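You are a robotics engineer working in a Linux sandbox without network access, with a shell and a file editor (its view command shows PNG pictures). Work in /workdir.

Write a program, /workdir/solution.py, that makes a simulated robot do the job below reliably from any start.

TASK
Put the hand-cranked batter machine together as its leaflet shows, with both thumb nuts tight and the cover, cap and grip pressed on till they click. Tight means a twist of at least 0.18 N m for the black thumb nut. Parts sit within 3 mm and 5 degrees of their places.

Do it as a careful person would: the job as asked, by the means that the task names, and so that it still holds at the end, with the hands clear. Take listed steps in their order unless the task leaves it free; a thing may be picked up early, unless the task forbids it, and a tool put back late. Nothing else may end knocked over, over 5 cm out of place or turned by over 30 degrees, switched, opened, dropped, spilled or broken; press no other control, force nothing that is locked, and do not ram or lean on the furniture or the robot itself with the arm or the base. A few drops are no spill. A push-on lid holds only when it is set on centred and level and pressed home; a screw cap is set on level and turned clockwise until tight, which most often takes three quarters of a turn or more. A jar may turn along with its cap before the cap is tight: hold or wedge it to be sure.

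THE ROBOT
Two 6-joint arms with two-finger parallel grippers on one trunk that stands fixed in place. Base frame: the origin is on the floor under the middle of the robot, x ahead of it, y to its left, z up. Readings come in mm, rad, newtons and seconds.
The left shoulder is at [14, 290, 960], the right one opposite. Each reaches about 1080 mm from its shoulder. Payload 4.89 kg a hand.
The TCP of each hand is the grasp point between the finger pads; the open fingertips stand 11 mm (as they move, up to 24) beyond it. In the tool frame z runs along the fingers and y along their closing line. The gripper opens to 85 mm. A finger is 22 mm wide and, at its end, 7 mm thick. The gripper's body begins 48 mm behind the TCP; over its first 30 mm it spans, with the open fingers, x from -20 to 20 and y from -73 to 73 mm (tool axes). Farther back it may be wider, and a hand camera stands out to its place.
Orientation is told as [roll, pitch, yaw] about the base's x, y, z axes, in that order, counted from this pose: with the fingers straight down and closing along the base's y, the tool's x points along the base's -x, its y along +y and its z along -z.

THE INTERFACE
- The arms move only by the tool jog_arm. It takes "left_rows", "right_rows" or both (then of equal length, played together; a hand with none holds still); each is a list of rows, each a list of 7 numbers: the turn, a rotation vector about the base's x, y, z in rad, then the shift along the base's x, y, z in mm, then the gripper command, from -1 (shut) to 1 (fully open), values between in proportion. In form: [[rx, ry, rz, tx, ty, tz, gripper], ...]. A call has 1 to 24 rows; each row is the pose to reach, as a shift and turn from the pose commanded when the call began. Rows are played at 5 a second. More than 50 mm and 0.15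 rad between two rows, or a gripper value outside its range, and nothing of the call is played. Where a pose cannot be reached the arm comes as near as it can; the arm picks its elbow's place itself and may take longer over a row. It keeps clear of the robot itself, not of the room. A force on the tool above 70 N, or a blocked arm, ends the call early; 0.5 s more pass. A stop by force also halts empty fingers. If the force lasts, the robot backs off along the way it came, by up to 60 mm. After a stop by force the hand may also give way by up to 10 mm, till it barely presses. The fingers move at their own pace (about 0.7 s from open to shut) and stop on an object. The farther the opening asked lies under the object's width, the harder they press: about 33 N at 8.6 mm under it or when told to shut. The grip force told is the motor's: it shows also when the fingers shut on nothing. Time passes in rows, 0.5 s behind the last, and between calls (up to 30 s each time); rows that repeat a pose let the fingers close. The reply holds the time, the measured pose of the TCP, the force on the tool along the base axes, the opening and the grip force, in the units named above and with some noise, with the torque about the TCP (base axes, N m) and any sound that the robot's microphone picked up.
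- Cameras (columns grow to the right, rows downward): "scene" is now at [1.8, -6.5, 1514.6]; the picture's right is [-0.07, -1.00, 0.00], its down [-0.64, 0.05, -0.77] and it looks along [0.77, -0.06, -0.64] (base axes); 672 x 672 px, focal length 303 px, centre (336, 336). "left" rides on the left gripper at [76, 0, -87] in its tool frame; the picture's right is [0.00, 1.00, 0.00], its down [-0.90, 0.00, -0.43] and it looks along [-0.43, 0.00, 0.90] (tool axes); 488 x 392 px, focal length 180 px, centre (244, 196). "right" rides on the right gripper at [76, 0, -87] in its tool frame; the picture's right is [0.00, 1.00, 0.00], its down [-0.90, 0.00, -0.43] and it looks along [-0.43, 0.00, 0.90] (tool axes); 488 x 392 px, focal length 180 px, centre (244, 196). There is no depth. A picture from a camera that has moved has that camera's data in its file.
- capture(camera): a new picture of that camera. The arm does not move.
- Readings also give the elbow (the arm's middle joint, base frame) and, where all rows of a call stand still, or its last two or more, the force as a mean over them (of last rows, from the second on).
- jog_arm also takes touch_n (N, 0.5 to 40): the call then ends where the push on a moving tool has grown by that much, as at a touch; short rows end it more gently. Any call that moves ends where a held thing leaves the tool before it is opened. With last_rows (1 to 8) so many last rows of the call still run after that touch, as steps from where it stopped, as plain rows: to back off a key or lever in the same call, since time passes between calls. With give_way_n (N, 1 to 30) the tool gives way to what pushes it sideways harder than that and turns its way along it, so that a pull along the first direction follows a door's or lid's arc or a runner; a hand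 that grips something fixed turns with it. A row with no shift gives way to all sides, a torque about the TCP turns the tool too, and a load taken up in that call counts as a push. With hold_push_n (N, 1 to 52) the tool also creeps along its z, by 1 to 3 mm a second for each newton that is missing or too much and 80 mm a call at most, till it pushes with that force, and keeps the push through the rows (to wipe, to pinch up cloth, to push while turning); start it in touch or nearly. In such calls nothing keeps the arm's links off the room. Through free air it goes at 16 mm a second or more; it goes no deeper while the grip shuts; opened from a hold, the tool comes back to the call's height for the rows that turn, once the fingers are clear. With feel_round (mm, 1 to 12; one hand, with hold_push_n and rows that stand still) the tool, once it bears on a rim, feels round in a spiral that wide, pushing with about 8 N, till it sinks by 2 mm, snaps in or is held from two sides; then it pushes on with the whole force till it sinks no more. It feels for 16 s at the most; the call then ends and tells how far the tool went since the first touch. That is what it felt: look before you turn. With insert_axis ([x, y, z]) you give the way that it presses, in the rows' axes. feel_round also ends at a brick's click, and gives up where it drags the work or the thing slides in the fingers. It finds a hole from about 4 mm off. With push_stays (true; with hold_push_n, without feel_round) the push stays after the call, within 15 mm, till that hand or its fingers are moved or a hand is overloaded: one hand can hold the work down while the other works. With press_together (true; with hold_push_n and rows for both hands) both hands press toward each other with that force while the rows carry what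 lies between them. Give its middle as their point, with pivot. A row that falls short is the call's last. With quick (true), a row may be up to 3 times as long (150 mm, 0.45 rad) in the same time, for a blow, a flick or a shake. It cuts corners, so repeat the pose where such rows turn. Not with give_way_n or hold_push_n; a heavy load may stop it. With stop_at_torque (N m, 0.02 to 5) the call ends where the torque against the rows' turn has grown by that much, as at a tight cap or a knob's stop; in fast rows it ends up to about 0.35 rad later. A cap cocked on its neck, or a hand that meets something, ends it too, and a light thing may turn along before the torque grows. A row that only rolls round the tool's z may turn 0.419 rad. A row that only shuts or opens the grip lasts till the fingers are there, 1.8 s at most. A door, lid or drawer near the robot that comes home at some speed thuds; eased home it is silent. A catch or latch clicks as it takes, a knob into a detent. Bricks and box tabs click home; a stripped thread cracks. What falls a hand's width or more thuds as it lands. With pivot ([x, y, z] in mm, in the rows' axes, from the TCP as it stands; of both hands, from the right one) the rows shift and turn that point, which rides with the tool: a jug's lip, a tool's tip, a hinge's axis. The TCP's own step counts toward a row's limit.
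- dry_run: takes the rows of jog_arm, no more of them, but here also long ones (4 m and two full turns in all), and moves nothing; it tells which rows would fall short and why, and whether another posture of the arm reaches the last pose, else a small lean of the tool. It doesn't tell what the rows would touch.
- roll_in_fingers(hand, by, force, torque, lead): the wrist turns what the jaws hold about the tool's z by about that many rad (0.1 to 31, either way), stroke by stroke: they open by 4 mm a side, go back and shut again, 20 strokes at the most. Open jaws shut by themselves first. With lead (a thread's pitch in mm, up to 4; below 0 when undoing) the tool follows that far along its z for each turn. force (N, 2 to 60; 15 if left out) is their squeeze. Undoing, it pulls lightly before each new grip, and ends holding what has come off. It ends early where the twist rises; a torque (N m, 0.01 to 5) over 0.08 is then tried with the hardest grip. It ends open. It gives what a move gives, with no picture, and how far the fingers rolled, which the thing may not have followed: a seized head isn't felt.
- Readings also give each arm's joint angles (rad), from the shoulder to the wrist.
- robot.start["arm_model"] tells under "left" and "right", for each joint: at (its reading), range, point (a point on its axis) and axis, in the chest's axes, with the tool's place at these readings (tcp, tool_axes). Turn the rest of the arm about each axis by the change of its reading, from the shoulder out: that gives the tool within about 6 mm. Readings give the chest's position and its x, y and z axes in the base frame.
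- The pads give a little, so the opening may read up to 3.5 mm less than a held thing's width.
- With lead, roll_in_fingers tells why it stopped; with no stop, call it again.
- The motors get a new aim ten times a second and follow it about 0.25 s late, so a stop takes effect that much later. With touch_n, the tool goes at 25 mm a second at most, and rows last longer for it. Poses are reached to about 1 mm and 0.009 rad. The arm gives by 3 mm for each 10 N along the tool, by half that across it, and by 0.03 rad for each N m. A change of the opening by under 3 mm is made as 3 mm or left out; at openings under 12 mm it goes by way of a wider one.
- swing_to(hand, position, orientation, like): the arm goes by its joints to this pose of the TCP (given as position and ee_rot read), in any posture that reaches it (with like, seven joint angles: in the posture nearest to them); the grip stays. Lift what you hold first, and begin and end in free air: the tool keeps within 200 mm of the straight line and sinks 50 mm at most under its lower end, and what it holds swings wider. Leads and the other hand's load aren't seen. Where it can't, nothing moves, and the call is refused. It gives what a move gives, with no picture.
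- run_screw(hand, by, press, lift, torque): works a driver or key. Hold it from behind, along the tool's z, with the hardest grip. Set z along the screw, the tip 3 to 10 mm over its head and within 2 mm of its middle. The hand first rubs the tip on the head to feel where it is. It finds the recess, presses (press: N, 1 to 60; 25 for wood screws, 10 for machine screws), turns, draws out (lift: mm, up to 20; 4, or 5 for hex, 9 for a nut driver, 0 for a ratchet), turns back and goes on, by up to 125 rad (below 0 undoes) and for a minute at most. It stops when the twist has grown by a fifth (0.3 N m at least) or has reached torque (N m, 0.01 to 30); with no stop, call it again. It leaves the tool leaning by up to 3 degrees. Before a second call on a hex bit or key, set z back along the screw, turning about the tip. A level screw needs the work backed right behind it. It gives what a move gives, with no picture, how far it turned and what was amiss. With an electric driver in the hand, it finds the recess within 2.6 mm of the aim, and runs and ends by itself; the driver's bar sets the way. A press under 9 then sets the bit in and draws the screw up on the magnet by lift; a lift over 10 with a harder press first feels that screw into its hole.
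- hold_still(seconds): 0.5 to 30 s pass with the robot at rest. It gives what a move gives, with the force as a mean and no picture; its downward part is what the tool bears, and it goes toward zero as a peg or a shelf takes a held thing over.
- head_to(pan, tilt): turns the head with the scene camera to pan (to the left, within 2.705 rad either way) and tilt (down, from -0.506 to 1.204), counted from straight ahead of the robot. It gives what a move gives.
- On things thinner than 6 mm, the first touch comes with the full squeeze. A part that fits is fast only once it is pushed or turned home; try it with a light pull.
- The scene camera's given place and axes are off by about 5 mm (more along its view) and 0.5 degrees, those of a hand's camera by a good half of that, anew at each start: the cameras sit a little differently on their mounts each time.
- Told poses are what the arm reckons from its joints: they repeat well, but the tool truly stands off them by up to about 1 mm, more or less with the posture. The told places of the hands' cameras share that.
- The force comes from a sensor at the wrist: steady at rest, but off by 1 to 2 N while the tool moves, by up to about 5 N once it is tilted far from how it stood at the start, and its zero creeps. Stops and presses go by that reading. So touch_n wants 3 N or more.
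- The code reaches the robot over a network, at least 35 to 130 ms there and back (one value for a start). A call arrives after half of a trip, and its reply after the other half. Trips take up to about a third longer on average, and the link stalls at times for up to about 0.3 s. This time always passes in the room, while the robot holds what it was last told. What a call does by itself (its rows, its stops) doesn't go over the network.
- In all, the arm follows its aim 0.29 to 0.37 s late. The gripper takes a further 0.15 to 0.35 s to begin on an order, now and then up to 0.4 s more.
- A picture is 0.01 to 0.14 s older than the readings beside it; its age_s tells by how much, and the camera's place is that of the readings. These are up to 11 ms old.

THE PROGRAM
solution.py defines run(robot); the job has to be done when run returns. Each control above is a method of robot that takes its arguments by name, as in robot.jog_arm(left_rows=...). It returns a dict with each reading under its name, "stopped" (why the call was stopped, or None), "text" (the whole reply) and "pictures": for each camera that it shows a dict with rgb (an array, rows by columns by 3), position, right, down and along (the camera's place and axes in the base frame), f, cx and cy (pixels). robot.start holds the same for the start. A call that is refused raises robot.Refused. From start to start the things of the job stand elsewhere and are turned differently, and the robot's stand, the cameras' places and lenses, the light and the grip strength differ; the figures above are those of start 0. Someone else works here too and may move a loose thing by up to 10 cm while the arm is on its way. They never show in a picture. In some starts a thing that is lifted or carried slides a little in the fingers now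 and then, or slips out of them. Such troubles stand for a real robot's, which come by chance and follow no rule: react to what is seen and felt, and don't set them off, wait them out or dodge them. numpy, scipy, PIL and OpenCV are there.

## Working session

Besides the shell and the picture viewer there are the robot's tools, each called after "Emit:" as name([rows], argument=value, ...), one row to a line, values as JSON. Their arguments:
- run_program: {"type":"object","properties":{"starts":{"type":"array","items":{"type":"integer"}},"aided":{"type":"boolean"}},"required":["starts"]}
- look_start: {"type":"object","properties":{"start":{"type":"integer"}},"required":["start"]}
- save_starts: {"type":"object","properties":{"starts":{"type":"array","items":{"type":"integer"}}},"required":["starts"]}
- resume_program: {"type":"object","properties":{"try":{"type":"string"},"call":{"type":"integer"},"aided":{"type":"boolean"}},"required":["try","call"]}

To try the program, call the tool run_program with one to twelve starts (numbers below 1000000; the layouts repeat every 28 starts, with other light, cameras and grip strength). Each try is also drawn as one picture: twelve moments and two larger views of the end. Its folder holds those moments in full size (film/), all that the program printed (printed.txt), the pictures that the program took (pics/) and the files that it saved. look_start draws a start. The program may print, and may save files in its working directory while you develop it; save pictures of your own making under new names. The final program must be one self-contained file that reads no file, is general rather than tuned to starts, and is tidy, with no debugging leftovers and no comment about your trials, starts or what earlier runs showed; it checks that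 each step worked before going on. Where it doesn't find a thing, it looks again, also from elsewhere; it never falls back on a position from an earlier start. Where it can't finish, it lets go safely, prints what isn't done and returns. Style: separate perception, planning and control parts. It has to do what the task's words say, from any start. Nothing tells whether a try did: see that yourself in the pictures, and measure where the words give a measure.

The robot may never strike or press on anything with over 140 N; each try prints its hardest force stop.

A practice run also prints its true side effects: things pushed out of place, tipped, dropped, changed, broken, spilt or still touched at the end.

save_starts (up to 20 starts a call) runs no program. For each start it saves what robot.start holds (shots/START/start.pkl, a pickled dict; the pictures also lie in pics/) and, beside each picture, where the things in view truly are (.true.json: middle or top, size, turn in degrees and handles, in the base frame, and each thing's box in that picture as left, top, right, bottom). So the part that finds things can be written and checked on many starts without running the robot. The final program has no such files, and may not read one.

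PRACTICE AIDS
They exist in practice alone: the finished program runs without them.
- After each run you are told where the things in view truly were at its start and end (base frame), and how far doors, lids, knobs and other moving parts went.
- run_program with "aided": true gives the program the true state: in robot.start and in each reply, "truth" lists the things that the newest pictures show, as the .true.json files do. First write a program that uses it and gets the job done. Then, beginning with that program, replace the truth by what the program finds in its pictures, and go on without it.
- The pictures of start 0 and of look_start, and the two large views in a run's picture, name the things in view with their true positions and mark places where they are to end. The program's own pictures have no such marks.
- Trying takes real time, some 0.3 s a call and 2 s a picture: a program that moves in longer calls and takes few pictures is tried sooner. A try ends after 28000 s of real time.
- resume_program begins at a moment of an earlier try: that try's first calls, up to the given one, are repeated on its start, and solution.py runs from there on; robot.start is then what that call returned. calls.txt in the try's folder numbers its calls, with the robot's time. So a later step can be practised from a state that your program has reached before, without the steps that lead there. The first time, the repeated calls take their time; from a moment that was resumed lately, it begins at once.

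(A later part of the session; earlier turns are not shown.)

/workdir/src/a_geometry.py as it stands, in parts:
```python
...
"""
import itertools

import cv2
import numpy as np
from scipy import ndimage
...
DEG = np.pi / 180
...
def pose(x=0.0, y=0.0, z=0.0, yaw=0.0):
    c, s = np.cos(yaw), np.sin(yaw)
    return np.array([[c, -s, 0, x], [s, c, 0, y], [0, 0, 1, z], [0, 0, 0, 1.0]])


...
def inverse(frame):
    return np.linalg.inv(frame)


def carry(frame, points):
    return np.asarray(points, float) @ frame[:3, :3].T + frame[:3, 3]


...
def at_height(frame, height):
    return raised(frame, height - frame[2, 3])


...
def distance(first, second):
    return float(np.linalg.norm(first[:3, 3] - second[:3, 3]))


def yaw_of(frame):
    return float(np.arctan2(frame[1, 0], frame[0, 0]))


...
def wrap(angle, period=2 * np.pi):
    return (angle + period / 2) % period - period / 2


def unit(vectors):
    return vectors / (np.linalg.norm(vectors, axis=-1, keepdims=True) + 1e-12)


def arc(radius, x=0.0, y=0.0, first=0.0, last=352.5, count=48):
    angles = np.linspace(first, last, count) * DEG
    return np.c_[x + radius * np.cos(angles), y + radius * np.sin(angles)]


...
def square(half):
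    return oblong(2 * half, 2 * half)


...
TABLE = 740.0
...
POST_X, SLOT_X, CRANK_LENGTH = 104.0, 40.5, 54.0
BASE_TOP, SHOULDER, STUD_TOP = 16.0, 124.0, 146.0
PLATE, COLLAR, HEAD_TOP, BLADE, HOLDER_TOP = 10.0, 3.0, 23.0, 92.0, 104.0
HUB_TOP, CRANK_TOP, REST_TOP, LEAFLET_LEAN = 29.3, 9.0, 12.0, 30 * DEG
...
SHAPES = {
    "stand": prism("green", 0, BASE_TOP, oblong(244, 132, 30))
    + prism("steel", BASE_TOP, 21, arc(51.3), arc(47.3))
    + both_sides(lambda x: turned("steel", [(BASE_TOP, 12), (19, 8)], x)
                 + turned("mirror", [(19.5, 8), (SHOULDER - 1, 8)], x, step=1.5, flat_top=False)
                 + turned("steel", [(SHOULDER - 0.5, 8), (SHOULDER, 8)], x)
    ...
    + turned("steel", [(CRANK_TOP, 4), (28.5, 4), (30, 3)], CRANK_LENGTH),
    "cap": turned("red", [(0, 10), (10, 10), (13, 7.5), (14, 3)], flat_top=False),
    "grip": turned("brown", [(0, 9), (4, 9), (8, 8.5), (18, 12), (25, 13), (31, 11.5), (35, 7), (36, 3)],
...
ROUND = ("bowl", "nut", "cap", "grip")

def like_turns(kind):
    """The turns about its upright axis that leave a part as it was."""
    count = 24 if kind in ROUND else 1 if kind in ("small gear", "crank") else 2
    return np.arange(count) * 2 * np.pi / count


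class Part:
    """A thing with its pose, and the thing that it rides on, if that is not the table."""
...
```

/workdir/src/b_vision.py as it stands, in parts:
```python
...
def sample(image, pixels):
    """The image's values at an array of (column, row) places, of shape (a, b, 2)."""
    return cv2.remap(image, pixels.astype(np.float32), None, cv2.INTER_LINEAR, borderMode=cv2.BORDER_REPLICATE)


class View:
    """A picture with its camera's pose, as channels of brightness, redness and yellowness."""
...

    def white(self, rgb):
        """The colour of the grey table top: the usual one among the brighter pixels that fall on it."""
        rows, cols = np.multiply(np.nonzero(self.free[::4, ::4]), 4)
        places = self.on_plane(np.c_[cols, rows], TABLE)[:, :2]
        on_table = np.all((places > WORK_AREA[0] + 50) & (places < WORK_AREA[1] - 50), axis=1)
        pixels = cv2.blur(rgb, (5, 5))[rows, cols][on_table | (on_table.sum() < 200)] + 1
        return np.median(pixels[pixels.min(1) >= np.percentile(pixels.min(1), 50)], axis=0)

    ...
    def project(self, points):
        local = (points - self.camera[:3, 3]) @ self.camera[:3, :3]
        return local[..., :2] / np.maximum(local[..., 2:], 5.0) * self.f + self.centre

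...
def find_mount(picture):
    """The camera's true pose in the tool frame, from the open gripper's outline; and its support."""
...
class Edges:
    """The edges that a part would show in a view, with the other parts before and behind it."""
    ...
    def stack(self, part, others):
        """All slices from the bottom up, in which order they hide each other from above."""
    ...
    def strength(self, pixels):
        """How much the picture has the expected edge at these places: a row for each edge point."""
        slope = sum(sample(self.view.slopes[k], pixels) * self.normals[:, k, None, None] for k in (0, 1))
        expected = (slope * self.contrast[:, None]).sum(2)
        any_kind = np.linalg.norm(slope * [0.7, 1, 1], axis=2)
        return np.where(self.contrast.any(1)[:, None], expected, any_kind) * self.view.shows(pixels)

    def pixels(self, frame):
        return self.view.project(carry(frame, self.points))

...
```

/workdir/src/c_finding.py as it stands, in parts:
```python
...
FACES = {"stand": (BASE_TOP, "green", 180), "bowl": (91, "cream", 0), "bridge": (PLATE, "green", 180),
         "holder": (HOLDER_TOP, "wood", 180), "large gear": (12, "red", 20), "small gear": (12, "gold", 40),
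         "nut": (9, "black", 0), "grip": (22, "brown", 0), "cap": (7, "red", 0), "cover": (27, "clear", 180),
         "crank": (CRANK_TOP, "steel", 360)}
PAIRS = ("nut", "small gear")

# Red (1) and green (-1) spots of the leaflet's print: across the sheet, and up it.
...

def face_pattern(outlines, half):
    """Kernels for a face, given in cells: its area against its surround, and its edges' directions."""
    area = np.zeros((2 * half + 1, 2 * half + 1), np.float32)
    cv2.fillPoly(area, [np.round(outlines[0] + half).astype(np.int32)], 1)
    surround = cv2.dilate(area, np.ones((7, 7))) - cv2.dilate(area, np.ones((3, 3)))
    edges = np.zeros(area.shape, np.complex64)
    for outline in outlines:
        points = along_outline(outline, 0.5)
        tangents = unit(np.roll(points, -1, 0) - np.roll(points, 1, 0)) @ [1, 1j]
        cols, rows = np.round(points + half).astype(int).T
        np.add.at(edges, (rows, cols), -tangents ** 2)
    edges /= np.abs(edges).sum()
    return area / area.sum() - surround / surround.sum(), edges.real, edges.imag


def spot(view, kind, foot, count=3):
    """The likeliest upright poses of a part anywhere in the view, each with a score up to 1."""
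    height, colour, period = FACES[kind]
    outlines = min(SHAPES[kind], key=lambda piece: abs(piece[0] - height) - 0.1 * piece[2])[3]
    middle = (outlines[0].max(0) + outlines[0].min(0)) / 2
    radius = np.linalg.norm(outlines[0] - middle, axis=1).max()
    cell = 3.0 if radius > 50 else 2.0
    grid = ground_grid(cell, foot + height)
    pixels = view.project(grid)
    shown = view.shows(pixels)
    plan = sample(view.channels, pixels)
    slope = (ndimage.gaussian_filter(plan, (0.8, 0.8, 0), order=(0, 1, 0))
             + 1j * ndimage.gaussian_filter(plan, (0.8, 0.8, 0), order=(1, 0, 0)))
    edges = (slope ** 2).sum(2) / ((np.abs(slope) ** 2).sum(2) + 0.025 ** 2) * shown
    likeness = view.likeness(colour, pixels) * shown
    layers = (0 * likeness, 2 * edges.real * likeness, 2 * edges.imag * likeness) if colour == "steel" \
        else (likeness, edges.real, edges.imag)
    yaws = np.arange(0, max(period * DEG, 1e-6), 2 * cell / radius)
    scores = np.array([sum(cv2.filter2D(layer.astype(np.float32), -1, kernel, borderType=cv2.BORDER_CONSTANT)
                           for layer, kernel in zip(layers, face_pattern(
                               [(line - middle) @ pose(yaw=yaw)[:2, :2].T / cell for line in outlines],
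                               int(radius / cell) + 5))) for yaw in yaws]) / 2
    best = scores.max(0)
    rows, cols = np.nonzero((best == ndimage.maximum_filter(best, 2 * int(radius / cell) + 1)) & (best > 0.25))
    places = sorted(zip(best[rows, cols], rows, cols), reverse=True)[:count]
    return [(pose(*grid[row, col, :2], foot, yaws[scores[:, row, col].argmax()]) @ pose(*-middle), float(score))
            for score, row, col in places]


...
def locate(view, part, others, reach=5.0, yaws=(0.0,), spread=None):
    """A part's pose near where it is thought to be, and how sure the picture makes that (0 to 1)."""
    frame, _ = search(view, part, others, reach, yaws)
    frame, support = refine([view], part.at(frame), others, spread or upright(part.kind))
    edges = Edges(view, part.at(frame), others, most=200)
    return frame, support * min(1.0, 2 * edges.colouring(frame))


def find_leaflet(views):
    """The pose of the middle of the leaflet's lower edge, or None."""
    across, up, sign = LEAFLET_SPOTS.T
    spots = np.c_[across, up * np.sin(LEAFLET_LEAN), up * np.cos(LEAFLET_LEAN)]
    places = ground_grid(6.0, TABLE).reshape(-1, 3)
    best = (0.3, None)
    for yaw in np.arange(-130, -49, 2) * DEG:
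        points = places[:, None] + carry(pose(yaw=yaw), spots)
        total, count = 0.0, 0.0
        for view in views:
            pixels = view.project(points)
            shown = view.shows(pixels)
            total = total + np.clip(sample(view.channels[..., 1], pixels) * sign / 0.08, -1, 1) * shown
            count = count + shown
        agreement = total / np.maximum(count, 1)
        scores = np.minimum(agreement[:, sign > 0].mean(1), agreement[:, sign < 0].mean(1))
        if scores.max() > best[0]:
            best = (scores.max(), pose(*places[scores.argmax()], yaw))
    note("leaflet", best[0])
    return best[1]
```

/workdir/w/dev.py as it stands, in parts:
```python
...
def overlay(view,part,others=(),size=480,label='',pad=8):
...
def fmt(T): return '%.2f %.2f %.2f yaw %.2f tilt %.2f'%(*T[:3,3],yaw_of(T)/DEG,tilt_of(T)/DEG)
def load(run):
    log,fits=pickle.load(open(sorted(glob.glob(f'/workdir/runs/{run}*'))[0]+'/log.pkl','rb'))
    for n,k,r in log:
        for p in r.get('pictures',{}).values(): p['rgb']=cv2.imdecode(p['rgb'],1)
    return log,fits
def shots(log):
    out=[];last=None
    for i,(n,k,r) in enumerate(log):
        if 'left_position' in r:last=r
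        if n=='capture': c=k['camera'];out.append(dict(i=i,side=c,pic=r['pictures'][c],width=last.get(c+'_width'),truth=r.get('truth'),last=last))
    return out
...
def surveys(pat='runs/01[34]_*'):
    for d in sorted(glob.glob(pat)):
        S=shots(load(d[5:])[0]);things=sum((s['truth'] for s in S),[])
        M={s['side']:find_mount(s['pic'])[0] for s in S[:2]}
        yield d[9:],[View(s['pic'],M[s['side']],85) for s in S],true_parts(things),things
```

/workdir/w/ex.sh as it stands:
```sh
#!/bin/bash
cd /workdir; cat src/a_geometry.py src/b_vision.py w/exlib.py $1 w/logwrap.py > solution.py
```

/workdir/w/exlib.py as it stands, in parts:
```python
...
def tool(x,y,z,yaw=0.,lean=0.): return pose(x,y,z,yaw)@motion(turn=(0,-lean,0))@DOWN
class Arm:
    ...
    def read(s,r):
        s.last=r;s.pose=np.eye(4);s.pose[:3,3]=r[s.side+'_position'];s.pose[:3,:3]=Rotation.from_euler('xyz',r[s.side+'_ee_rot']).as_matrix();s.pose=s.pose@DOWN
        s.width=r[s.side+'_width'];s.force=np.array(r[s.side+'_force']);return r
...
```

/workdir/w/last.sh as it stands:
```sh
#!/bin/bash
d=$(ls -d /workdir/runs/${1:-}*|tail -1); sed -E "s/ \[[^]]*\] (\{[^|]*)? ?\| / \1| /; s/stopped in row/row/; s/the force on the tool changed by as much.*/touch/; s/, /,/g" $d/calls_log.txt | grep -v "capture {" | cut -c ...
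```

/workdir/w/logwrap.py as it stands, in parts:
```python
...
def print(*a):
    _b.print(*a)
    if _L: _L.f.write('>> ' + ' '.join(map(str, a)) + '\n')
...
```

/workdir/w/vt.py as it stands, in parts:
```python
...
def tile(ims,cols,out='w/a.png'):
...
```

```bash
cd /workdir && cat w/vt.py w/sheet.py | head -60; cat > w/t9.py <<'E'
exec(open('w/dev.py').read())
for n,V,P,things in surveys('runs/014_start13'):
    ims=[Image.fromarray((np.clip(v.rgb*.65,0,1)**.8*255).astype('u1')).resize((732,588)) for v in V]
    W=Image.new('RGB',(1464,1176))
    for i,im in enumerate(ims):W.paste(im,(i%2*732,i//2*588))
    W.save('w/a.png')
    print([ (p.kind,fmt(p.pose)) for p in P])
    print(things[0])
E
python w/t9.py; python -c "
import pickle
s=pickle.load(open('shots/0/start.pkl','rb'))
print(s.keys()); print(s['arm_model'])"
```

```text
import pickle,numpy as np,cv2,json
from PIL import Image,ImageDraw
from scipy.spatial.transform import Rotation as Rot
def ld(f):
    d=pickle.load(open(f,'rb'))
    return list(d['pictures'].values())[0] if 'pictures' in d else d
def proj(c,P):
    d=np.asarray(P)-c['position'];z=d@c['along'];return np.stack([d@c['right']/z*c['f']+c['cx'],d@c['down']/z*c['f']+c['cy']],-1)
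def zoom(rgb,box,s,gamma=1,step=10):
    x0,y0,x1,y1=box
    a=(255*(rgb/255.)**gamma).astype('u1')
    im=Image.fromarray(a).crop(box).resize(((x1-x0)*s,(y1-y0)*s),Image.BICUBIC); d=ImageDraw.Draw(im)
    for x in range(-(-x0//step)*step,x1,step):
        d.text(((x-x0+.5)*s-8,0),str(x),fill=(255,255,0))
        for y in range(-(-y0//step)*step,y1,step):
            X,Y=(x-x0+.5)*s,(y-y0+.5)*s; d.rectangle([X-1,Y-1,X,Y],fill=(255,0,0))
    for y in range(-(-y0//step)*step,y1,step): d.text((0,(y-y0+.5)*s-5),str(y),fill=(255,255,0))
    return im
def fixcam(c,q):
    from sil import RN
    Rc=np.c_[c['right'],c['down'],c['along']];Rt=Rc@RN.T
    R=Rt@Rot.from_rotvec(np.radians(q[3:6])).as_matrix()@RN
    return dict(c,position=c['position']+Rt@q[:3],right=R[:,0],down=R[:,1],along=R[:,2],cx=c['cx']-.5,cy=c['cy']-.5)
def rect(c,o,ex,ey,hx,hy,s,step=5,gamma=.8,label=''):
    X,Y=np.meshgrid((np.arange(2*hx*s)+.5)/s-hx,hy-(np.arange(2*hy*s)+.5)/s)
    u=proj(c,np.array(o)+X[...,None]*np.array(ex)+Y[...,None]*np.array(ey)).astype('f')
    im=Image.fromarray((255*(cv2.remap(c['rgb'],u[...,0],u[...,1],cv2.INTER_CUBIC)/255.)**gamma).astype('u1'));d=ImageDraw.Draw(im)
    for x in range(-(hx//step)*step,hx+1,step):
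        d.text(((x+hx)*s-6,0),str(x),fill=(255,255,0))
        for y in range(-(hy//step)*step,hy+1,step):
            a,b=(x+hx)*s,(hy-y)*s;d.rectangle([a-1,b-1,a,b],fill=(0,255,255))
    for y in range(-(hy//step)*step,hy+1,step): d.text((0,(hy-y)*s-5),str(y),fill=(255,255,0))
    d.text((25,14),label,fill=(255,0,0));return im
def top(c,x,y,z,yaw,hx,hy,s,**k):
    a=np.radians(yaw);return rect(c,[x,y,z],[np.cos(a),np.sin(a),0],[-np.sin(a),np.cos(a),0],hx,hy,s,**k)
def side(c,x,y,z,hx,hy,s,**k):
    d=np.array([x,y])-c['position'][:2];d/=np.linalg.norm(d);return rect(c,[x,y,z],[d[1],-d[0],0],[0,0,1],hx,hy,s,**k)
def tile(ims,cols,out='w/a.png'):
    rows=[ims[i:i+cols] for i in range(0,len(ims),cols)]
    M=Image.new('RGB',(max(sum(i.width for i in r) for r in rows),sum(max(i.height for i in r) for r in rows)));y=0
    for r in rows:
        x=0
        for i in r: M.paste(i,(x,y));x+=i.width
        y+=max(i.height for i in r)
    M.save(out)
import sys,glob
from PIL import Image,ImageDraw
# sheet.py run first last [crop]
run=sys.argv[1];fs=sorted(glob.glob(f'runs/{run}*/pics/*.png'));sel=eval('fs['+sys.argv[2]+']') if ':' in sys.argv[2] else [fs[int(i)] for i in sys.argv[2].split(',')]
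box=eval(sys.argv[3]) if len(sys.argv)>3 else (0,0,488,392);s=float(sys.argv[4]) if len(sys.argv)>4 else 1
ims=[]
for f in sel:
    im=Image.open(f).crop(box);im=im.resize((int(im.width*s),int(im.height*s)),Image.BICUBIC).point(lambda v:255*(v/255)**.75);ImageDraw.Draw(im).text((2,2),'%d %s'%(fs.index(f),f.split('/')[-1]),fill=(255,255,0));ims.append(im)
sys.path.insert(0,'w');from vt import tile
tile(ims,max(1,1500//ims[0].width))
[('stand', '757.00 -2.00 740.00 yaw -91.00 tilt 0.00'), ('bowl', '705.00 251.00 740.00 yaw -95.00 tilt 0.00'), ('bridge', '918.00 135.00 752.00 yaw -83.00 tilt 0.00'), ('beater', '905.00 -229.00 844.00 yaw -71.00 tilt 0.00'), ('small gear', '611.00 -206.00 740.00 yaw -90.00 tilt 0.00'), ('beater', '930.00 -306.00 844.00 yaw -71.00 tilt 0.00'), ('small gear', '771.00 -164.00 740.00 yaw -101.00 tilt 0.00'), ('large gear', '667.00 -287.00 740.00 yaw -92.00 tilt 0.00'), ('crank', '602.55 36.50 740.00 yaw -89.00 tilt 0.00'), ('nut', '654.00 97.00 740.00 yaw -105.00 tilt 0.00'), ('nut', '715.00 -173.00 740.00 yaw -88.00 tilt 0.00'), ('cover', '795.00 -318.00 740.00 yaw -89.00 tilt 0.00'), ('cap', '879.00 -105.00 740.00 yaw -100.00 tilt 0.00'), ('grip', '658.00 -123.00 740.00 yaw -88.00 tilt 0.00'), ('holder', '917.00 -268.00 740.00 yaw -71.00 tilt 0.00')]
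{'name': 'batter machine stand', 'centre': [757.0, -2.0, 813.0], 'size': [244.0, 132.0, 146.0], 'yaw': -91.0, 'tilt': 0, 'foot_top_z': [740.0, 886.0]}
dict_keys(['stopped', 'text', 'time_s', 'left_position', 'left_ee_rot', 'left_force', 'left_wrist_torque', 'left_width', 'left_finger_force', 'left_joint angles', 'left_elbow', 'right_position', 'right_ee_rot', 'right_force', 'right_wrist_torque', 'right_width', 'right_finger_force', 'right_joint angles', 'right_elbow', 'chest position', 'chest axes', 'head pan, tilt', 'pictures', 'arm_model'])
{'left': {'at': [0.33632, 0.18867, 0.0, 1.54654, 1.73468, 1.57045, 0.33667], 'range': [[-2.96706, 2.96706], [-1.65806, 1.95477], [0.0, 0.0], [0.03491, 2.86234], [-1.15192, 4.76475], [-2.96706, 2.96706], [-3.05433, 3.05433]], 'point': [[60.0, 420.0, 0.0], [14.5, 289.7, 0.0], [14.5, 289.7, 0.0], [132.9, 387.1, 417.5], [498.0, 259.4, 353.3], [456.0, 139.6, 353.3], [550.4, 106.5, 253.2]], 'axis': [[0.0, 0.0, -1.0], [0.3301, 0.944, 0.0], [0.0, 0.0, 0.0], [0.3301, 0.944, 0.0], [-0.3301, -0.944, 0.0], [0.944, -0.3301, -0.0005], [0.0006, 0.0001, 1.0]], 'slides': [False, False, False, False, False, False, False], 'tcp': [550.3, 106.5, 111.2], 'tool_axes': [[-1.0, -0.0003, 0.0006], [-0.0003, 1.0, -0.0001], [-0.0006, -0.0001, -1.0]]}, 'right': {'at': [-0.15673, -0.06964, 0.0, 1.84377, 1.77343, 1.5708, -0.15673], 'range': [[-2.96706, 2.96706], [-1.65806, 1.95477], [0.0, 0.0], [0.03491, 2.86234], [-1.15192, 4.76475], [-2.96706, 2.96706], [-3.05433, 3.05433]], 'point': [[60.0, -420.0, 0.0], [81.6, -283.7, 0.0], [81.6, -283.7, 0.0], [31.9, -408.5, 424.0], [411.1, -468.4, 344.8], [430.9, -343.0, 344.8], [529.6, -358.6, 244.8]], 'axis': [[0.0, 0.0, 1.0], [0.1562, 0.9877, 0.0], [0.0, 0.0, 0.0], [0.1562, 0.9877, 0.0], [-0.1562, -0.9877, 0.0], [-0.9877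, 0.1562, 0.0007], [-0.0007, 0.0002, -1.0]], 'slides': [False, False, False, False, False, False, False], 'tcp': [529.5, -358.6, 102.7], 'tool_axes': [[-1.0, 0.0, 0.0007], [0.0, 1.0, 0.0002], [-0.0007, 0.0002, -1.0]]}}
```

View /workdir/w/a.png

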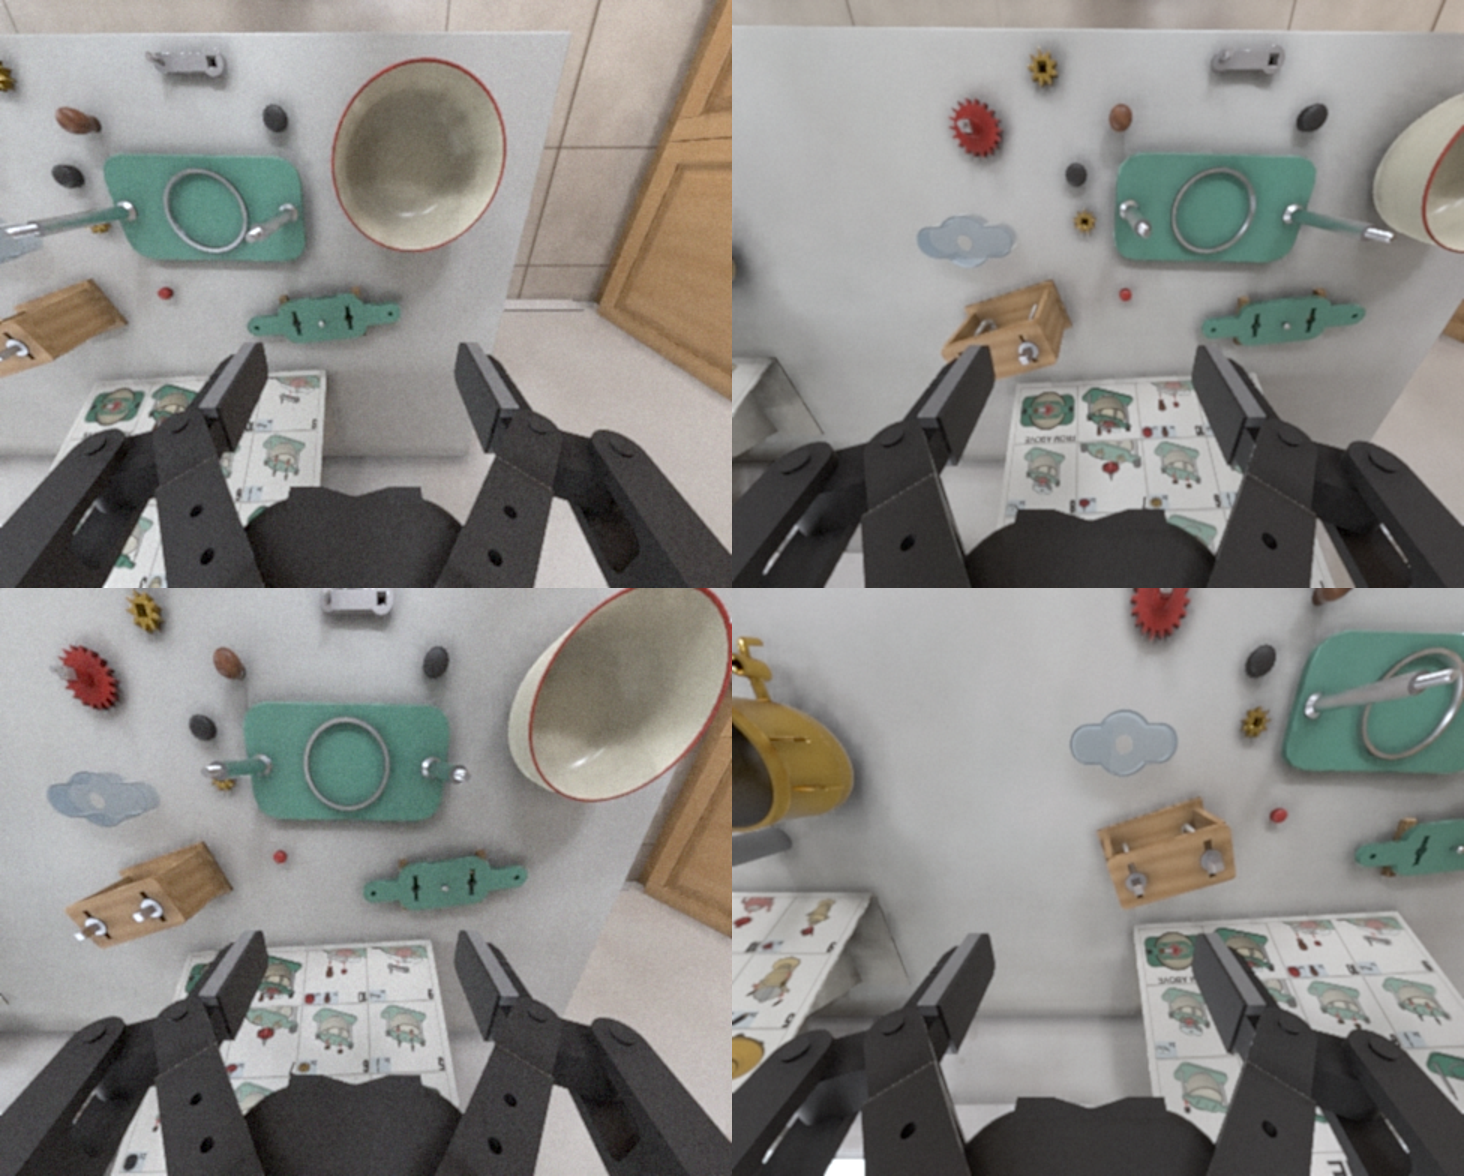

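```bash
cd /workdir && w/last.sh 010 | cut -c1-200 | head -70
```

```text
#1 454.3s jog_ r n1 | p [787.7,-69.9,960.1] r [0.0,-0.347,0.11] F [-0.2,-0.3,-0.6] T [0.07,-0.02,0.04] w 85.0 gf 0 
   mount 0.8208333333333333 [[-0.0011,-0.9001,-0.4357,74.282],[1.0,-0.0009,-0.0007,-0.298],[0.0003,-0.4357,0.9001,-83.2575],[0.0,0.0,0.0,1.0]]
#3 456.1s jog_ r n4 | p [830.3,18.3,918.3] r [-0.002,-0.002,0.108] F [-0.8,0.2,-2.1] T [0.0,-0.1,0.03] w 60.5 gf 0 
   fit beater 787.50 12.89 874.00 yaw -82.30 tilt 0.00 0.65 0.85
   TRUTH paddle beater [787.0,13.0,839.0] -85.0 0 [782.0,897.0] 
   TRUTH paddle beater [796.0,-68.0,839.0] -83.0 0 [782.0,897.0] 
#5 460.9s jog_ r n20 | p [680.1,-235.3,812.2] r [0.001,0.007,1.85] F [-0.6,-0.4,-1.0] T [0.07,-0.05,0.03] w 50.3 gf 0 
   fit small gear 678.48 -235.81 740.00 yaw -64.24 tilt 0.00 0.80 0.83
#7 462.4s jog_ r n3 | p [678.1,-235.6,766.3] r [-0.002,-0.002,1.85] F [-0.2,-0.4,0.0] T [0.07,-0.01,0.05] w 50.3 gf 0 
   fit small gear 678.40 -235.99 740.00 yaw -64.25 tilt 0.00 0.76 0.83
#9 464.7s jog_ r n1 | p [678.1,-235.7,766.4] r [-0.002,-0.002,1.85] F [-0.5,-0.4,0.2] T [0.08,-0.02,0.02] w 31.2 gf 33 
   fit small gear 677.88 -235.97 740.00 yaw -64.29 tilt 0.00 0.73 0.83
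   G 0.17 0.43 25.99 yaw 170.33 tilt 0.45
#11 466.7s jog_ r n6 | p [678.1,-235.8,960.6] r [-0.002,-0.002,1.85] F [-0.1,-0.2,-1.5] T [0.03,-0.01,0.01] w 31.2 gf 33 
   fit small gear 677.84 -235.79 934.02 yaw -64.58 tilt 0.17 0.71 0.77
   TRUTH small gear [678.0,-235.0,940.0] -64.0 0 [934.0,946.0] 
   TRUTH small gear [853.0,-212.0,746.0] -83.0 0 [740.0,752.0] 
#13 470.4s jog_ r n14 | p [678.1,-235.8,960.2] r [0.003,-0.004,-0.003] F [-0.1,0.0,-0.7] T [0.05,0.0,0.04] w 31.2 gf 33 
#14 473.9s jog_ r n14 | p [786.7,13.5,927.0] r [-0.002,0.0,-1.602] F [-0.6,-0.1,-0.6] T [0.02,-0.06,0.03] w 31.2 gf 33 
   fit small gear 787.22 13.35 900.78 yaw 97.99 tilt 0.00 0.90 0.91
   TRUTH small gear [787.0,13.0,907.0] 98.0 0 [900.0,913.0] 
   TRUTH small gear [853.0,-212.0,746.0] -83.0 0 [740.0,752.0] 
   goal 787.50 12.89 877.00 yaw 97.70 tilt 0.00 787.05 13.01 902.99 yaw -91.96 tilt 0.45
#16 478.0s jog_ r n15 {'touch_n': 6} | p [787.2,13.3,903.1] r [-0.002,0.0,-1.602] F [-0.6,-0.6,0.1] T [0.15,-0.02,0.03] w 31.2 gf 32 {'stopped': 'row 15 (right hand): touch
   TRUTH small gear [788.0,13.0,883.0] 98.0 0 [877.0,889.0] 
   TRUTH small gear [853.0,-212.0,746.0] -83.0 0 [740.0,752.0] 
   gap 0.10924457946384791
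#18 479.4s jog_ r n1 | p [787.2,13.3,903.1] r [-0.002,0.0,-1.602] F [-0.3,-0.9,-0.7] T [0.15,-0.02,0.04] w 42.5 gf 0 
#19 480.6s jog_ r n2 | p [787.1,12.5,933.2] r [-0.002,0.0,-1.602] F [-0.5,0.0,-1.1] T [0.03,-0.05,0.01] w 42.5 gf 0 
   TRUTH small gear [788.0,13.0,883.0] 98.0 0 [877.0,889.0] 
   TRUTH small gear [853.0,-212.0,746.0] -83.0 0 [740.0,752.0] 
   fit small gear 787.65 12.19 875.71 yaw 98.00 tilt 0.00 0.78 0.76
#21 484.2s jog_ r n14 | p [840.6,-63.4,918.7] r [0.002,0.003,0.098] F [-0.1,0.1,-1.2] T [0.01,0.0,0.01] w 60.5 gf 0 
   fit beater 795.84 -67.43 874.00 yaw -85.42 tilt 0.00 0.64 0.81
   TRUTH paddle beater [787.0,13.0,839.0] -82.0 0 [782.0,897.0] 
   TRUTH paddle beater [796.0,-68.0,839.0] -83.0 0 [782.0,897.0] 
   TRUTH beater holder [902.0,-360.0,792.0] -112.0 0 [740.0,844.0] 
#23 487.3s jog_ r n11 | p [851.9,-211.8,811.5] r [0.003,0.0,0.126] F [-0.4,0.3,-0.4] T [-0.02,-0.04,0.04] w 50.3 gf 0 
   fit small gear 853.27 -211.90 740.00 yaw -83.36 tilt 0.00 0.88 0.90
#25 488.7s jog_ r n3 | p [854.1,-211.2,766.2] r [-0.005,0.0,0.117] F [-0.3,-1.0,-0.5] T [0.16,-0.03,0.04] w 50.3 gf 0 
   fit small gear 852.50 -211.65 740.00 yaw -83.34 tilt 0.00 0.85 0.83
#27 490.8s jog_ r n1 | p [854.2,-211.3,766.4] r [-0.005,0.0,0.117] F [0.1,-1.1,-0.6] T [0.19,0.0,0.04] w 31.2 gf 32 
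   fit small gear 852.39 -211.19 740.00 yaw -83.10 tilt 0.00 0.83 0.80
   G 0.18 1.70 26.04 yaw 89.79 tilt 0.00
#29 492.8s jog_ r n6 | p [854.1,-211.1,959.6] r [-0.005,0.002,0.117] F [-0.5,0.3,-0.8] T [-0.02,-0.06,0.01] w 31.2 gf 33 
   fit small gear 852.37 -211.06 933.36 yaw -83.12 tilt 0.70 0.78 0.80
   TRUTH small gear [788.0,13.0,883.0] 98.0 0 [877.0,889.0] 
   TRUTH small gear [853.0,-211.0,939.0] -83.0 0 [933.0,945.0] 
#31 494.9s jog_ r n6 | p [797.2,-67.2,927.4] r [-0.004,-0.002,0.075] F [0.1,-0.8,-1.3] T [0.13,0.03,0.04] w 31.2 gf 33 
   fit small gear 795.58 -67.15 901.45 yaw -85.47 tilt 0.57 0.85 0.80
   TRUTH small gear [788.0,13.0,883.0] 98.0 0 [877.0,889.0] 
   TRUTH small gear [796.0,-67.0,907.0] -86.0 0 [901.0,913.0] 
   goal 795.84 -67.43 877.00 yaw -85.42 tilt 0.00 797.55 -67.47 903.04 yaw 4.37 tilt 0.00
#33 498.9s jog_ r n15 {'touch_n': 6} | p [797.1,-68.2,903.2] r [-0.004,-0.002,0.075] F [0.1,0.3,-0.2] T [0.01,0.06,0.04] w 31.2 gf 32 {'stopped': 'row 15 (right hand): touch
   TRUTH small gear [788.0,13.0,883.0] 98.0 0 [877.0,889.0] 
   TRUTH small gear [796.0,-68.0,883.0] -86.0 0 [877.0,889.0] 
   gap 0.15826838416933242
#35 500.3s jog_ r n1 | p [797.1,-68.2,903.2] r [-0.004,-0.002,0.075] F [-0.2,0.2,-0.6] T [0.0,0.0,0.04] w 42.5 gf 0 
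#36 501.4s jog_ r n2 | p [797.9,-67.9,933.1] r [-0.004,-0.002,0.075] F [-0.3,-0.1,-0.9] T [0.05,-0.03,0.02] w 42.5 gf 0 
   TRUTH small gear [788.0,13.0,883.0] 98.0 0 [877.0,889.0] 
   TRUTH small gear [796.0,-68.0,883.0] -86.0 0 [877.0,889.0] 
   fit small gear 797.02 -67.76 875.19 yaw -85.36 tilt 0.00 0.80 0.82
#38 505.3s jog_ r n15 | p [644.9,-322.2,839.2] r [-0.005,0.002,-0.401] F [0.5,-0.5,-0.5] T [0.07,0.08,0.04] w 35.1 gf 0 
   fit large gear 644.27 -322.10 740.00 yaw -113.37 tilt 0.00 0.81 0.66
#40 506.7s jog_ r n3 | p [644.3,-322.1,794.5] r [0.002,0.0,-0.408] F [-0.6,-0.6,-0.3] T [0.1,-0.07,0.03] w 35.1 gf 0 
   fit large gear 644.74 -321.98 740.00 yaw -113.29 tilt 0.00 0.71 0.59
#42 508.4s jog_ r n1 | p [644.3,-322.1,794.6] r [0.002,0.0,-0.408] F [-0.4,-0.5,-0.6] T [0.05,-0.04,0.04] w 10.1 gf 33 
   fit large gear 644.59 -322.08 740.00 yaw -113.40 tilt 0.00 0.78 0.72
   G 0.00 -0.58 54.64 yaw 90.00 tilt 0.00
#44 510.4s jog_ r n6 | p [644.0,-321.9,990.4] r [0.002,0.0,-0.408] F [-0.9,-0.1,-1.8] T [0.04,-0.13,0.03] w 10.1 gf 32 
```

```bash
cd /workdir && cat > w/t10.py <<'E'
exec(open('w/dev.py').read())
S=shots(load('010')[0]);M=find_mount(S[0]['pic'])[0]
V={s['i']:View(s['pic'],M,s['width']) for s in S}
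ims=[]
for idx,T in(((6,8,10),pose(678.4,-235.9,740,-64.2*DEG)),((24,26,28),pose(852.8,-211.7,740,-83.3*DEG))):
  for i in idx:
    v=V[i];T,q=locate(v,Part('small gear',T),[]);out=[]
    for k in range(9):
        F=T@pose(yaw=k*40*DEG);e=Edges(v,Part('small gear',F),most=3000);inner=np.hypot(*e.points[:,:2].T)<8
        st=e.strength(e.pixels(F)[:,None])[inner,0]
        out.append(((k*40+45)%90-45,np.tanh(st/.06).mean(),st.mean()*10,inner.sum()))
    o=np.array(sorted(out));print(i,q,o[:,1],o[:,2],o[4,3])
    ims.append(overlay(v,Part('small gear',T),size=400))
tile(ims,3)
E
python w/t10.py
```

```text
6 0.8190954773869347 [0.71 0.77 0.78 0.86 0.89 0.87 0.77 0.72 0.67] [0.61 0.69 0.75 0.9  0.94 0.94 0.71 0.63 0.56] 82.0
8 0.8269581056466302 [0.49 0.56 0.6  0.74 0.86 0.79 0.68 0.59 0.57] [0.38 0.45 0.5  0.67 0.87 0.77 0.58 0.48 0.45] 107.0
10 0.8252212389380531 [0.48 0.52 0.58 0.75 0.81 0.75 0.64 0.55 0.51] [0.37 0.41 0.47 0.66 0.75 0.69 0.52 0.42 0.39] 101.0
24 0.9002493765586035 [0.73 0.78 0.85 0.93 0.94 0.92 0.86 0.79 0.74] [0.73 0.79 0.93 1.13 1.18 1.13 0.96 0.79 0.7 ] 78.0
26 0.8131868131868132 [0.6  0.67 0.77 0.89 0.92 0.87 0.75 0.65 0.62] [0.51 0.6  0.75 0.99 1.07 0.96 0.72 0.57 0.52] 115.0
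28 0.7978494623655914 [0.57 0.6  0.71 0.87 0.93 0.86 0.72 0.61 0.57] [0.47 0.51 0.67 0.98 1.1  0.93 0.66 0.51 0.45] 107.0
```

View /workdir/w/a.png

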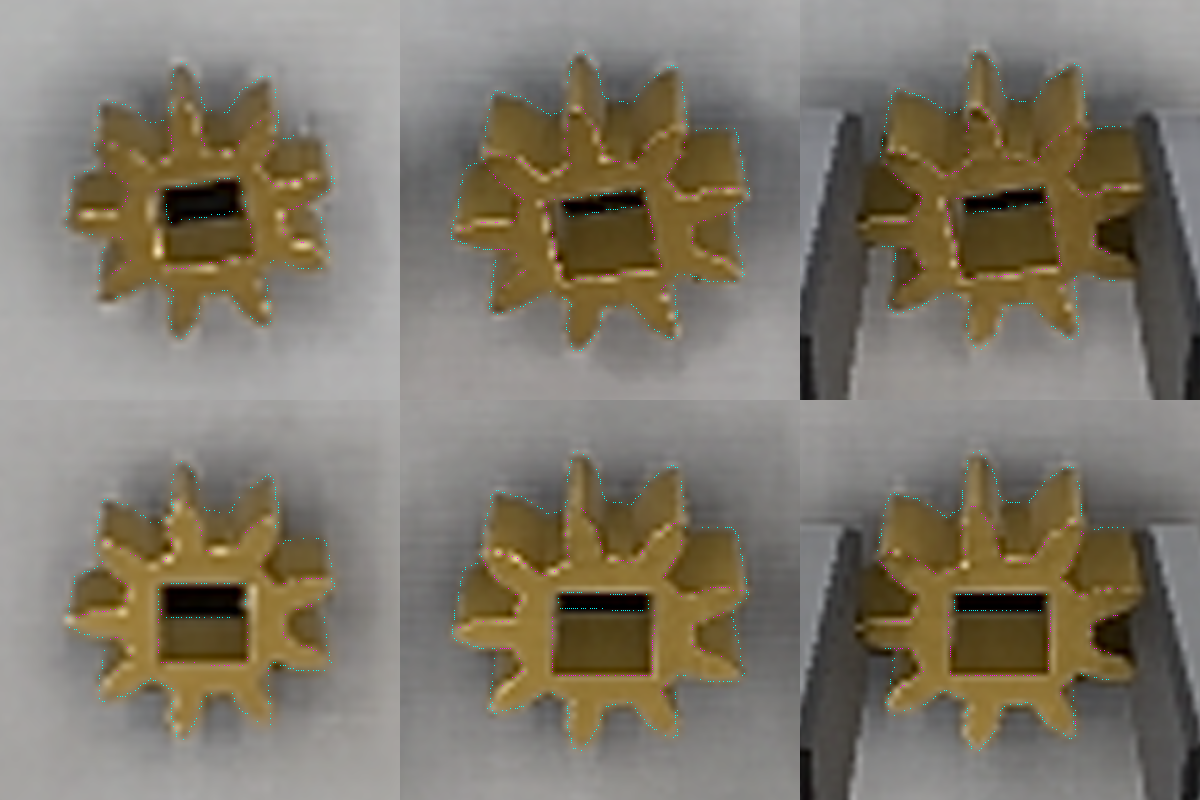

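```bash
cd /workdir && cat > w/t10.py <<'E'
exec(open('w/dev.py').read())
S=shots(load('010')[0]);M=find_mount(S[0]['pic'])[0]
V={s['i']:View(s['pic'],M,s['width']) for s in S}
ims=[]
def sq(view,T,top,r):
    x, y = np.meshgrid(*[np.arange(-10, 10.1, 0.5)] * 2)
    patch = sample(view.channels, view.project(carry(T, np.stack([x, y, 0 * x + top], -1))))
    s = ndimage.gaussian_filter(patch,(1,1,0),order=(0,1,0))+1j*ndimage.gaussian_filter(patch,(1,1,0),order=(1,0,0))
    m=np.hypot(x,y)<r
    return [np.angle((s**4/(abs(s)**p+1e-12))[m].sum())/4/DEG for p in (2,3)]
for kind,per,idx,T in(('small gear',40,(6,8,10,12,15),pose(678.4,-235.9,740,-64.2*DEG)),('small gear',40,(24,26,28,30,32),pose(852.8,-211.7,740,-83.3*DEG)),('large gear',20,(39,41,43,45),pose(644.6,-322,740,-113.3*DEG))):
  for j,i in enumerate(idx):
    v=V[i]
    if j>2:T=v.tool@inverse(G)
    T,q=locate(v,Part(kind,T),[]);out=[];G=inverse(T)@v.tool
    for k in range(9):
        F=T@pose(yaw=k*per*DEG);e=Edges(v,Part(kind,F),most=6000);inner=(np.hypot(*e.points[:,:2].T)<8)&(e.points[:,2]<38.4)
        st=e.strength(e.pixels(F)[:,None])[inner,0]
        out.append(((k*per+45)%90-45,st.mean()*10,inner.sum()))
    o=np.array(sorted(out));print(i,'%.2f'%q,o[:,1],o[4,2],'%.1f'%(np.angle((o[:,1]*np.exp(4j*o[:,0]*DEG)).sum())/4/DEG),np.round(sq(v,T,12 if per==40 else 34,7.5),1))
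    if per==20:ims.append(overlay(v,Part(kind,T),size=400))
tile(ims[:3],3)
E
python w/t10.py
```

```text
6 0.82 [0.61 0.69 0.75 0.9  0.94 0.94 0.71 0.63 0.56] 82.0 -1.6 [-4.5 -3.2]
8 0.83 [0.38 0.45 0.5  0.67 0.87 0.77 0.58 0.48 0.45] 107.0 3.0 [-1.5 -0.9]
10 0.83 [0.37 0.41 0.47 0.66 0.75 0.69 0.52 0.42 0.39] 101.0 1.6 [-1.2 -0.5]
12 0.73 [0.44 0.5  0.52 0.54 0.62 0.51 0.44 0.45 0.41] 105.0 -6.9 [0.4 0.5]
15 0.89 [0.66 0.68 0.91 1.29 1.49 1.24 1.   0.8  0.71] 98.0 1.5 [-1.1 -0.7]
24 0.90 [0.73 0.79 0.93 1.13 1.18 1.13 0.96 0.79 0.7 ] 78.0 0.3 [1.2 0.8]
26 0.81 [0.51 0.6  0.75 0.99 1.07 0.96 0.72 0.57 0.52] 115.0 -0.8 [-0.8 -0.7]
28 0.80 [0.47 0.51 0.67 0.98 1.1  0.93 0.66 0.51 0.45] 107.0 -0.4 [-0.7 -0.8]
30 0.79 [0.37 0.4  0.48 0.64 0.68 0.6  0.45 0.38 0.35] 103.0 -1.6 [0.3 0.3]
32 0.82 [0.49 0.56 0.72 1.01 1.12 0.98 0.7  0.52 0.49] 102.0 -0.7 [-0.2 -0.4]
39 0.64 [0.49 0.51 0.52 0.64 0.62 0.66 0.53 0.53 0.5 ] 59.0 1.5 [-1.1 -0.5]
41 0.61 [0.29 0.36 0.34 0.31 0.36 0.29 0.33 0.32 0.28] 73.0 -11.2 [-1.7 -2. ]
43 0.72 [0.26 0.13 0.18 0.12 0.1  0.07 0.25 0.21 0.23] 11.0 40.4 [4.2 2.2]
45 0.69 [ 0.18  0.15  0.03 -0.07 -0.08 -0.08  0.09  0.19  0.11] 10.0 43.4 [1.8 1.5]
```

View /workdir/w/a.png

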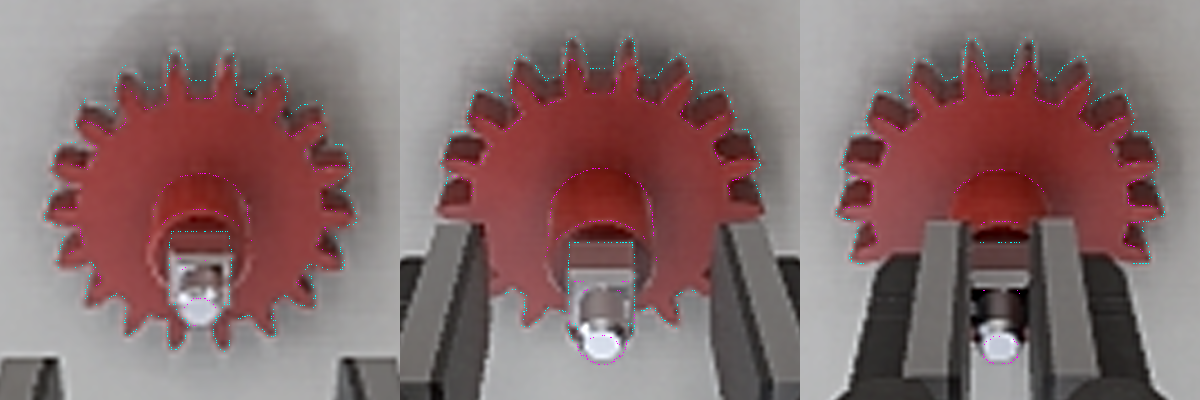

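```bash
cd /workdir && python - <<'E'
import re
a=open('src/a_geometry.py').read()
a=a.replace('''import itertools

''','''import itertools
from typing import NamedTuple

''')
a=a.replace('''def like_turns(kind):
    """The turns about its upright axis that leave a part as it was."""
    count = 24 if kind in ROUND else 1 if kind in ("small gear", "crank") else 2
    return np.arange(count) * 2 * np.pi / count
''','''def like_poses(kind, frame):
    """The poses that are as good as this one: for a round part, any turn about its axis."""
    return [frame @ pose(yaw=turn * DEG) for turn in range(0, 360, 15 if kind in ROUND else 360)]
''')
a=a.replace('[(0, 10), (10, 10), (13, 7.5), (14, 3)]','[(0, 9.3), (10, 9.3), (13, 7), (14, 3)]')
open('src/a_geometry.py','w').write(a)

b=open('src/b_vision.py').read()
b=b.replace('''    def white(self, rgb):''','''    def mask_part(self, part):
        for z, _, _, outlines in SHAPES[part.kind]:
            for line in outlines:
                pixels = self.project(carry(part.pose, np.c_[line, np.full(len(line), z)]))
                cv2.drawContours(self.free, [np.round(pixels).astype(np.int32)], 0, 0, cv2.FILLED)

    def white(self, rgb):''')
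open('src/b_vision.py','w').write(b)

c=open('src/c_finding.py').read()
c=c.replace('''PAIRS = ("nut", "small gear")
''','''GEAR_DISCS = {"small gear": 13.0, "large gear": 27.0}
SURE = 0.12
''')
c=c.replace('''    middle = (outlines[0].max(0)''','''    if kind in GEAR_DISCS:
        outlines, period = [arc(GEAR_DISCS[kind])], 0
    middle = (outlines[0].max(0)''')
c=c.replace('''    yaws = np.arange(0, max(period * DEG, 1e-6), 2 * cell / radius)''','''    yaws = -np.arange(0, max(period * DEG, 1e-6), 2 * cell / radius)''')
c=c.replace('''def find_leaflet(views):''','''def tooth_turns(kind):
    """The turns to try on a part whose teeth may stand anyhow."""
    return np.linspace(-0.5, 0.5, 6, endpoint=False) * FACES[kind][2] * DEG if kind in GEAR_DISCS else (0.0,)


def align_square(view, gear):
    """Of the poses that leave a gear's teeth as they are, the one that also fits its square."""
    x, y = np.meshgrid(*[np.arange(-10, 10.1, 0.5)] * 2)
    height = HUB_TOP + 5 if gear.kind == "large gear" else FACES[gear.kind][0]
    patch = sample(view.channels, view.project(carry(gear.pose, np.stack([x, y, 0 * x + height], -1))))
    slope = complex_slope(patch)[np.hypot(x, y) < 7.5]
    angle = np.angle((slope ** 4 / (np.abs(slope) ** 3 + 1e-12)).sum()) / 4
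    turns = np.arange(-4, 5) * FACES[gear.kind][2] * DEG
    note("square", round(angle / DEG, 1))
    return gear.pose @ pose(yaw=turns[np.argmin(np.abs(wrap(turns - angle, np.pi / 2)))])


def find_part(views, kind, foot):
    """The pose of a part that stands upright at this height anywhere in the views, or None."""
    finds = [(0.0, None)]
    for view in views:
        for frame, score in spot(view, kind, foot):
            frame, quality = locate(view, Part(kind, frame), [], yaws=tooth_turns(kind))
            steepness = unit(view.camera[:3, 3] - frame[:3, 3])[2]
            finds.append((score * quality * steepness, frame))
    score, frame = max(finds, key=lambda find: find[0])
    note("found", kind, round(score, 2), frame is not None and fmt(frame), [(round(s, 2), *f[:2, 3].astype(int).tolist()) for s, f in finds[1:] if distance(f, frame) > 15 and s > 0.06])
    return frame if score > SURE else None


def find_leaflet(views):''')
c=c.replace('''def face_pattern(outlines, half):''','''def complex_slope(image):
    return (ndimage.gaussian_filter(image, (0.8, 0.8, 0), order=(0, 1, 0))
            + 1j * ndimage.gaussian_filter(image, (0.8, 0.8, 0), order=(1, 0, 0)))


def face_pattern(outlines, half):''')
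c=c.replace('''    plan = sample(view.channels, pixels)
    slope = (ndimage.gaussian_filter(plan, (0.8, 0.8, 0), order=(0, 1, 0))
             + 1j * ndimage.gaussian_filter(plan, (0.8, 0.8, 0), order=(1, 0, 0)))
''','''    slope = complex_slope(sample(view.channels, pixels))
''')
c+='''

class Bench:
    """What is known of the things on the table."""

    def __init__(self):
        self.leaflet = Part("leaflet", None)
        self.parts = [self.leaflet] + [Part(kind, None) for kind in (*FACES, "nut", "small gear")]
        self.machine = self.of_kind("stand")

    def of_kind(self, kind):
        return [part for part in self.parts if part.kind == kind]

    def loose(self, kind):
        return [part for part in self.of_kind(kind) if part not in self.machine]

    def others(self, *left_out):
        return [part for part in self.parts if part.pose is not None and part not in left_out]

    def landmark(self):
        """The part that tells best where the machine stands."""
        return [part for part in self.machine if part.kind in ("stand", "bridge")][-1]

    def move(self, part, frame):
        """Notes a part's new pose, and those of its riders."""
        for rider in self.parts:
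            if rider.base is part:
                self.move(rider, frame @ inverse(part.pose) @ rider.pose)
        part.pose = frame

    def move_machine(self, landmark_pose):
        stand = self.machine[0]
        self.move(stand, landmark_pose @ inverse(self.landmark().pose) @ stand.pose)

    def survey(self, views, held):
        """Finds the things anew, the large ones first; gives those that the views don't show."""
        if self.leaflet.pose is None:
            self.leaflet.pose = find_leaflet(views)
        if self.leaflet.pose is None:
            return list(self.parts)
        loose = [part for kind in FACES for part in self.loose(kind) if part not in held]
        missing, hiding = [], [self.leaflet]
        for part in [self.landmark(), *loose]:
            for view, thing in itertools.product(views, hiding):
                view.mask_part(thing)
            frame = find_part(views, part.kind, self.foot(part))
            if frame is None:
                missing.append(part)
            hiding = self.enter(part, frame) if frame is not None else []
        return missing

    def foot(self, part):
        if part.kind != "bridge":
            return TABLE
        return TABLE + (SHOULDER if part in self.machine else REST_TOP)

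    def enter(self, part, frame):
        """Notes a part that was found; gives it together with what belongs to it."""
        if part.pose is None:
            part.pose = frame
            if part.kind == "holder":
                self.parts += [Part("beater", frame @ pose(x, 0, HOLDER_TOP), part) for x in (-SLOT_X, SLOT_X)]
            if part.kind == "bridge":
                self.parts.append(Part("rest", at_height(frame, TABLE)))
        if part in self.machine:
            self.move_machine(frame)
            return self.machine
        self.move(part, frame)
        return [each for each in self.parts if part in (each, each.base)]


'''
open('src/c_finding.py','w').write(c)
E
cat > w/t8.py <<'E'
exec(open('w/dev.py').read())
L=[]
def note(*a): L.append(a)
R={}
for n,V,P,things in surveys():
    t=time.time();B=Bench();L.clear();m=B.survey(V,[]);out=[]
    for p in B.others():
        c=[q for q in P if q.kind==p.kind]
        if c:
            q=min(c,key=lambda q:distance(q.pose,p.pose));d=distance(q.pose,p.pose)
            a=0 if p.kind in ROUND else wrap(yaw_of(p.pose)-yaw_of(q.pose),{'small gear':40,'large gear':20}.get(p.kind,360)*DEG)/DEG
            if d>3.5 or abs(a)>3:out.append((p.kind,round(d,1),round(a)))
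    print(n,[p.kind for p in m],out,'%.1f'%(time.time()-t))
    for a in L:
        if a[0]=='found':R.setdefault(a[1],[[],[]])[0].append(a[2])
    for v in V:
        for p in B.others():v.mask_part(p)
    L.clear()
    for k in FACES: find_part(V,k,740);R[k][1].append((L[-1][2],L[-1][3]))
for k in R:print(k,sorted(map(float,R[k][0]))[:3],max(R[k][1],key=lambda x:x[0]))
E
python w/t8.py
```

```text
start10 [] [] 23.1
start12 [] [] 22.4
start13 [] [] 24.0Traceback (most recent call last):
  File "/workdir/w/t8.py", line 19, in <module>
    for k in FACES: find_part(V,k,740);R[k][1].append((L[-1][2],L[-1][3]))
                    ~~~~~~~~~^^^^^^^^^
  File "/workdir/src/c_finding.py", line 121, in find_part
    note("found", kind, round(score, 2), frame is not None and fmt(frame), [(round(s, 2), *f[:2, 3].astype(int).tolist()) for s, f in finds[1:] if distance(f, frame) > 15 and s > 0.06])
                                                                                                                                                   ~~~~~~~~^^^^^^^^^^
  File "/workdir/src/a_geometry.py", line 55, in distance
    return float(np.linalg.norm(first[:3, 3] - second[:3, 3]))
                                               ~~~~~~^^^^^^^
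TypeError: 'NoneType' object is not subscriptable
```

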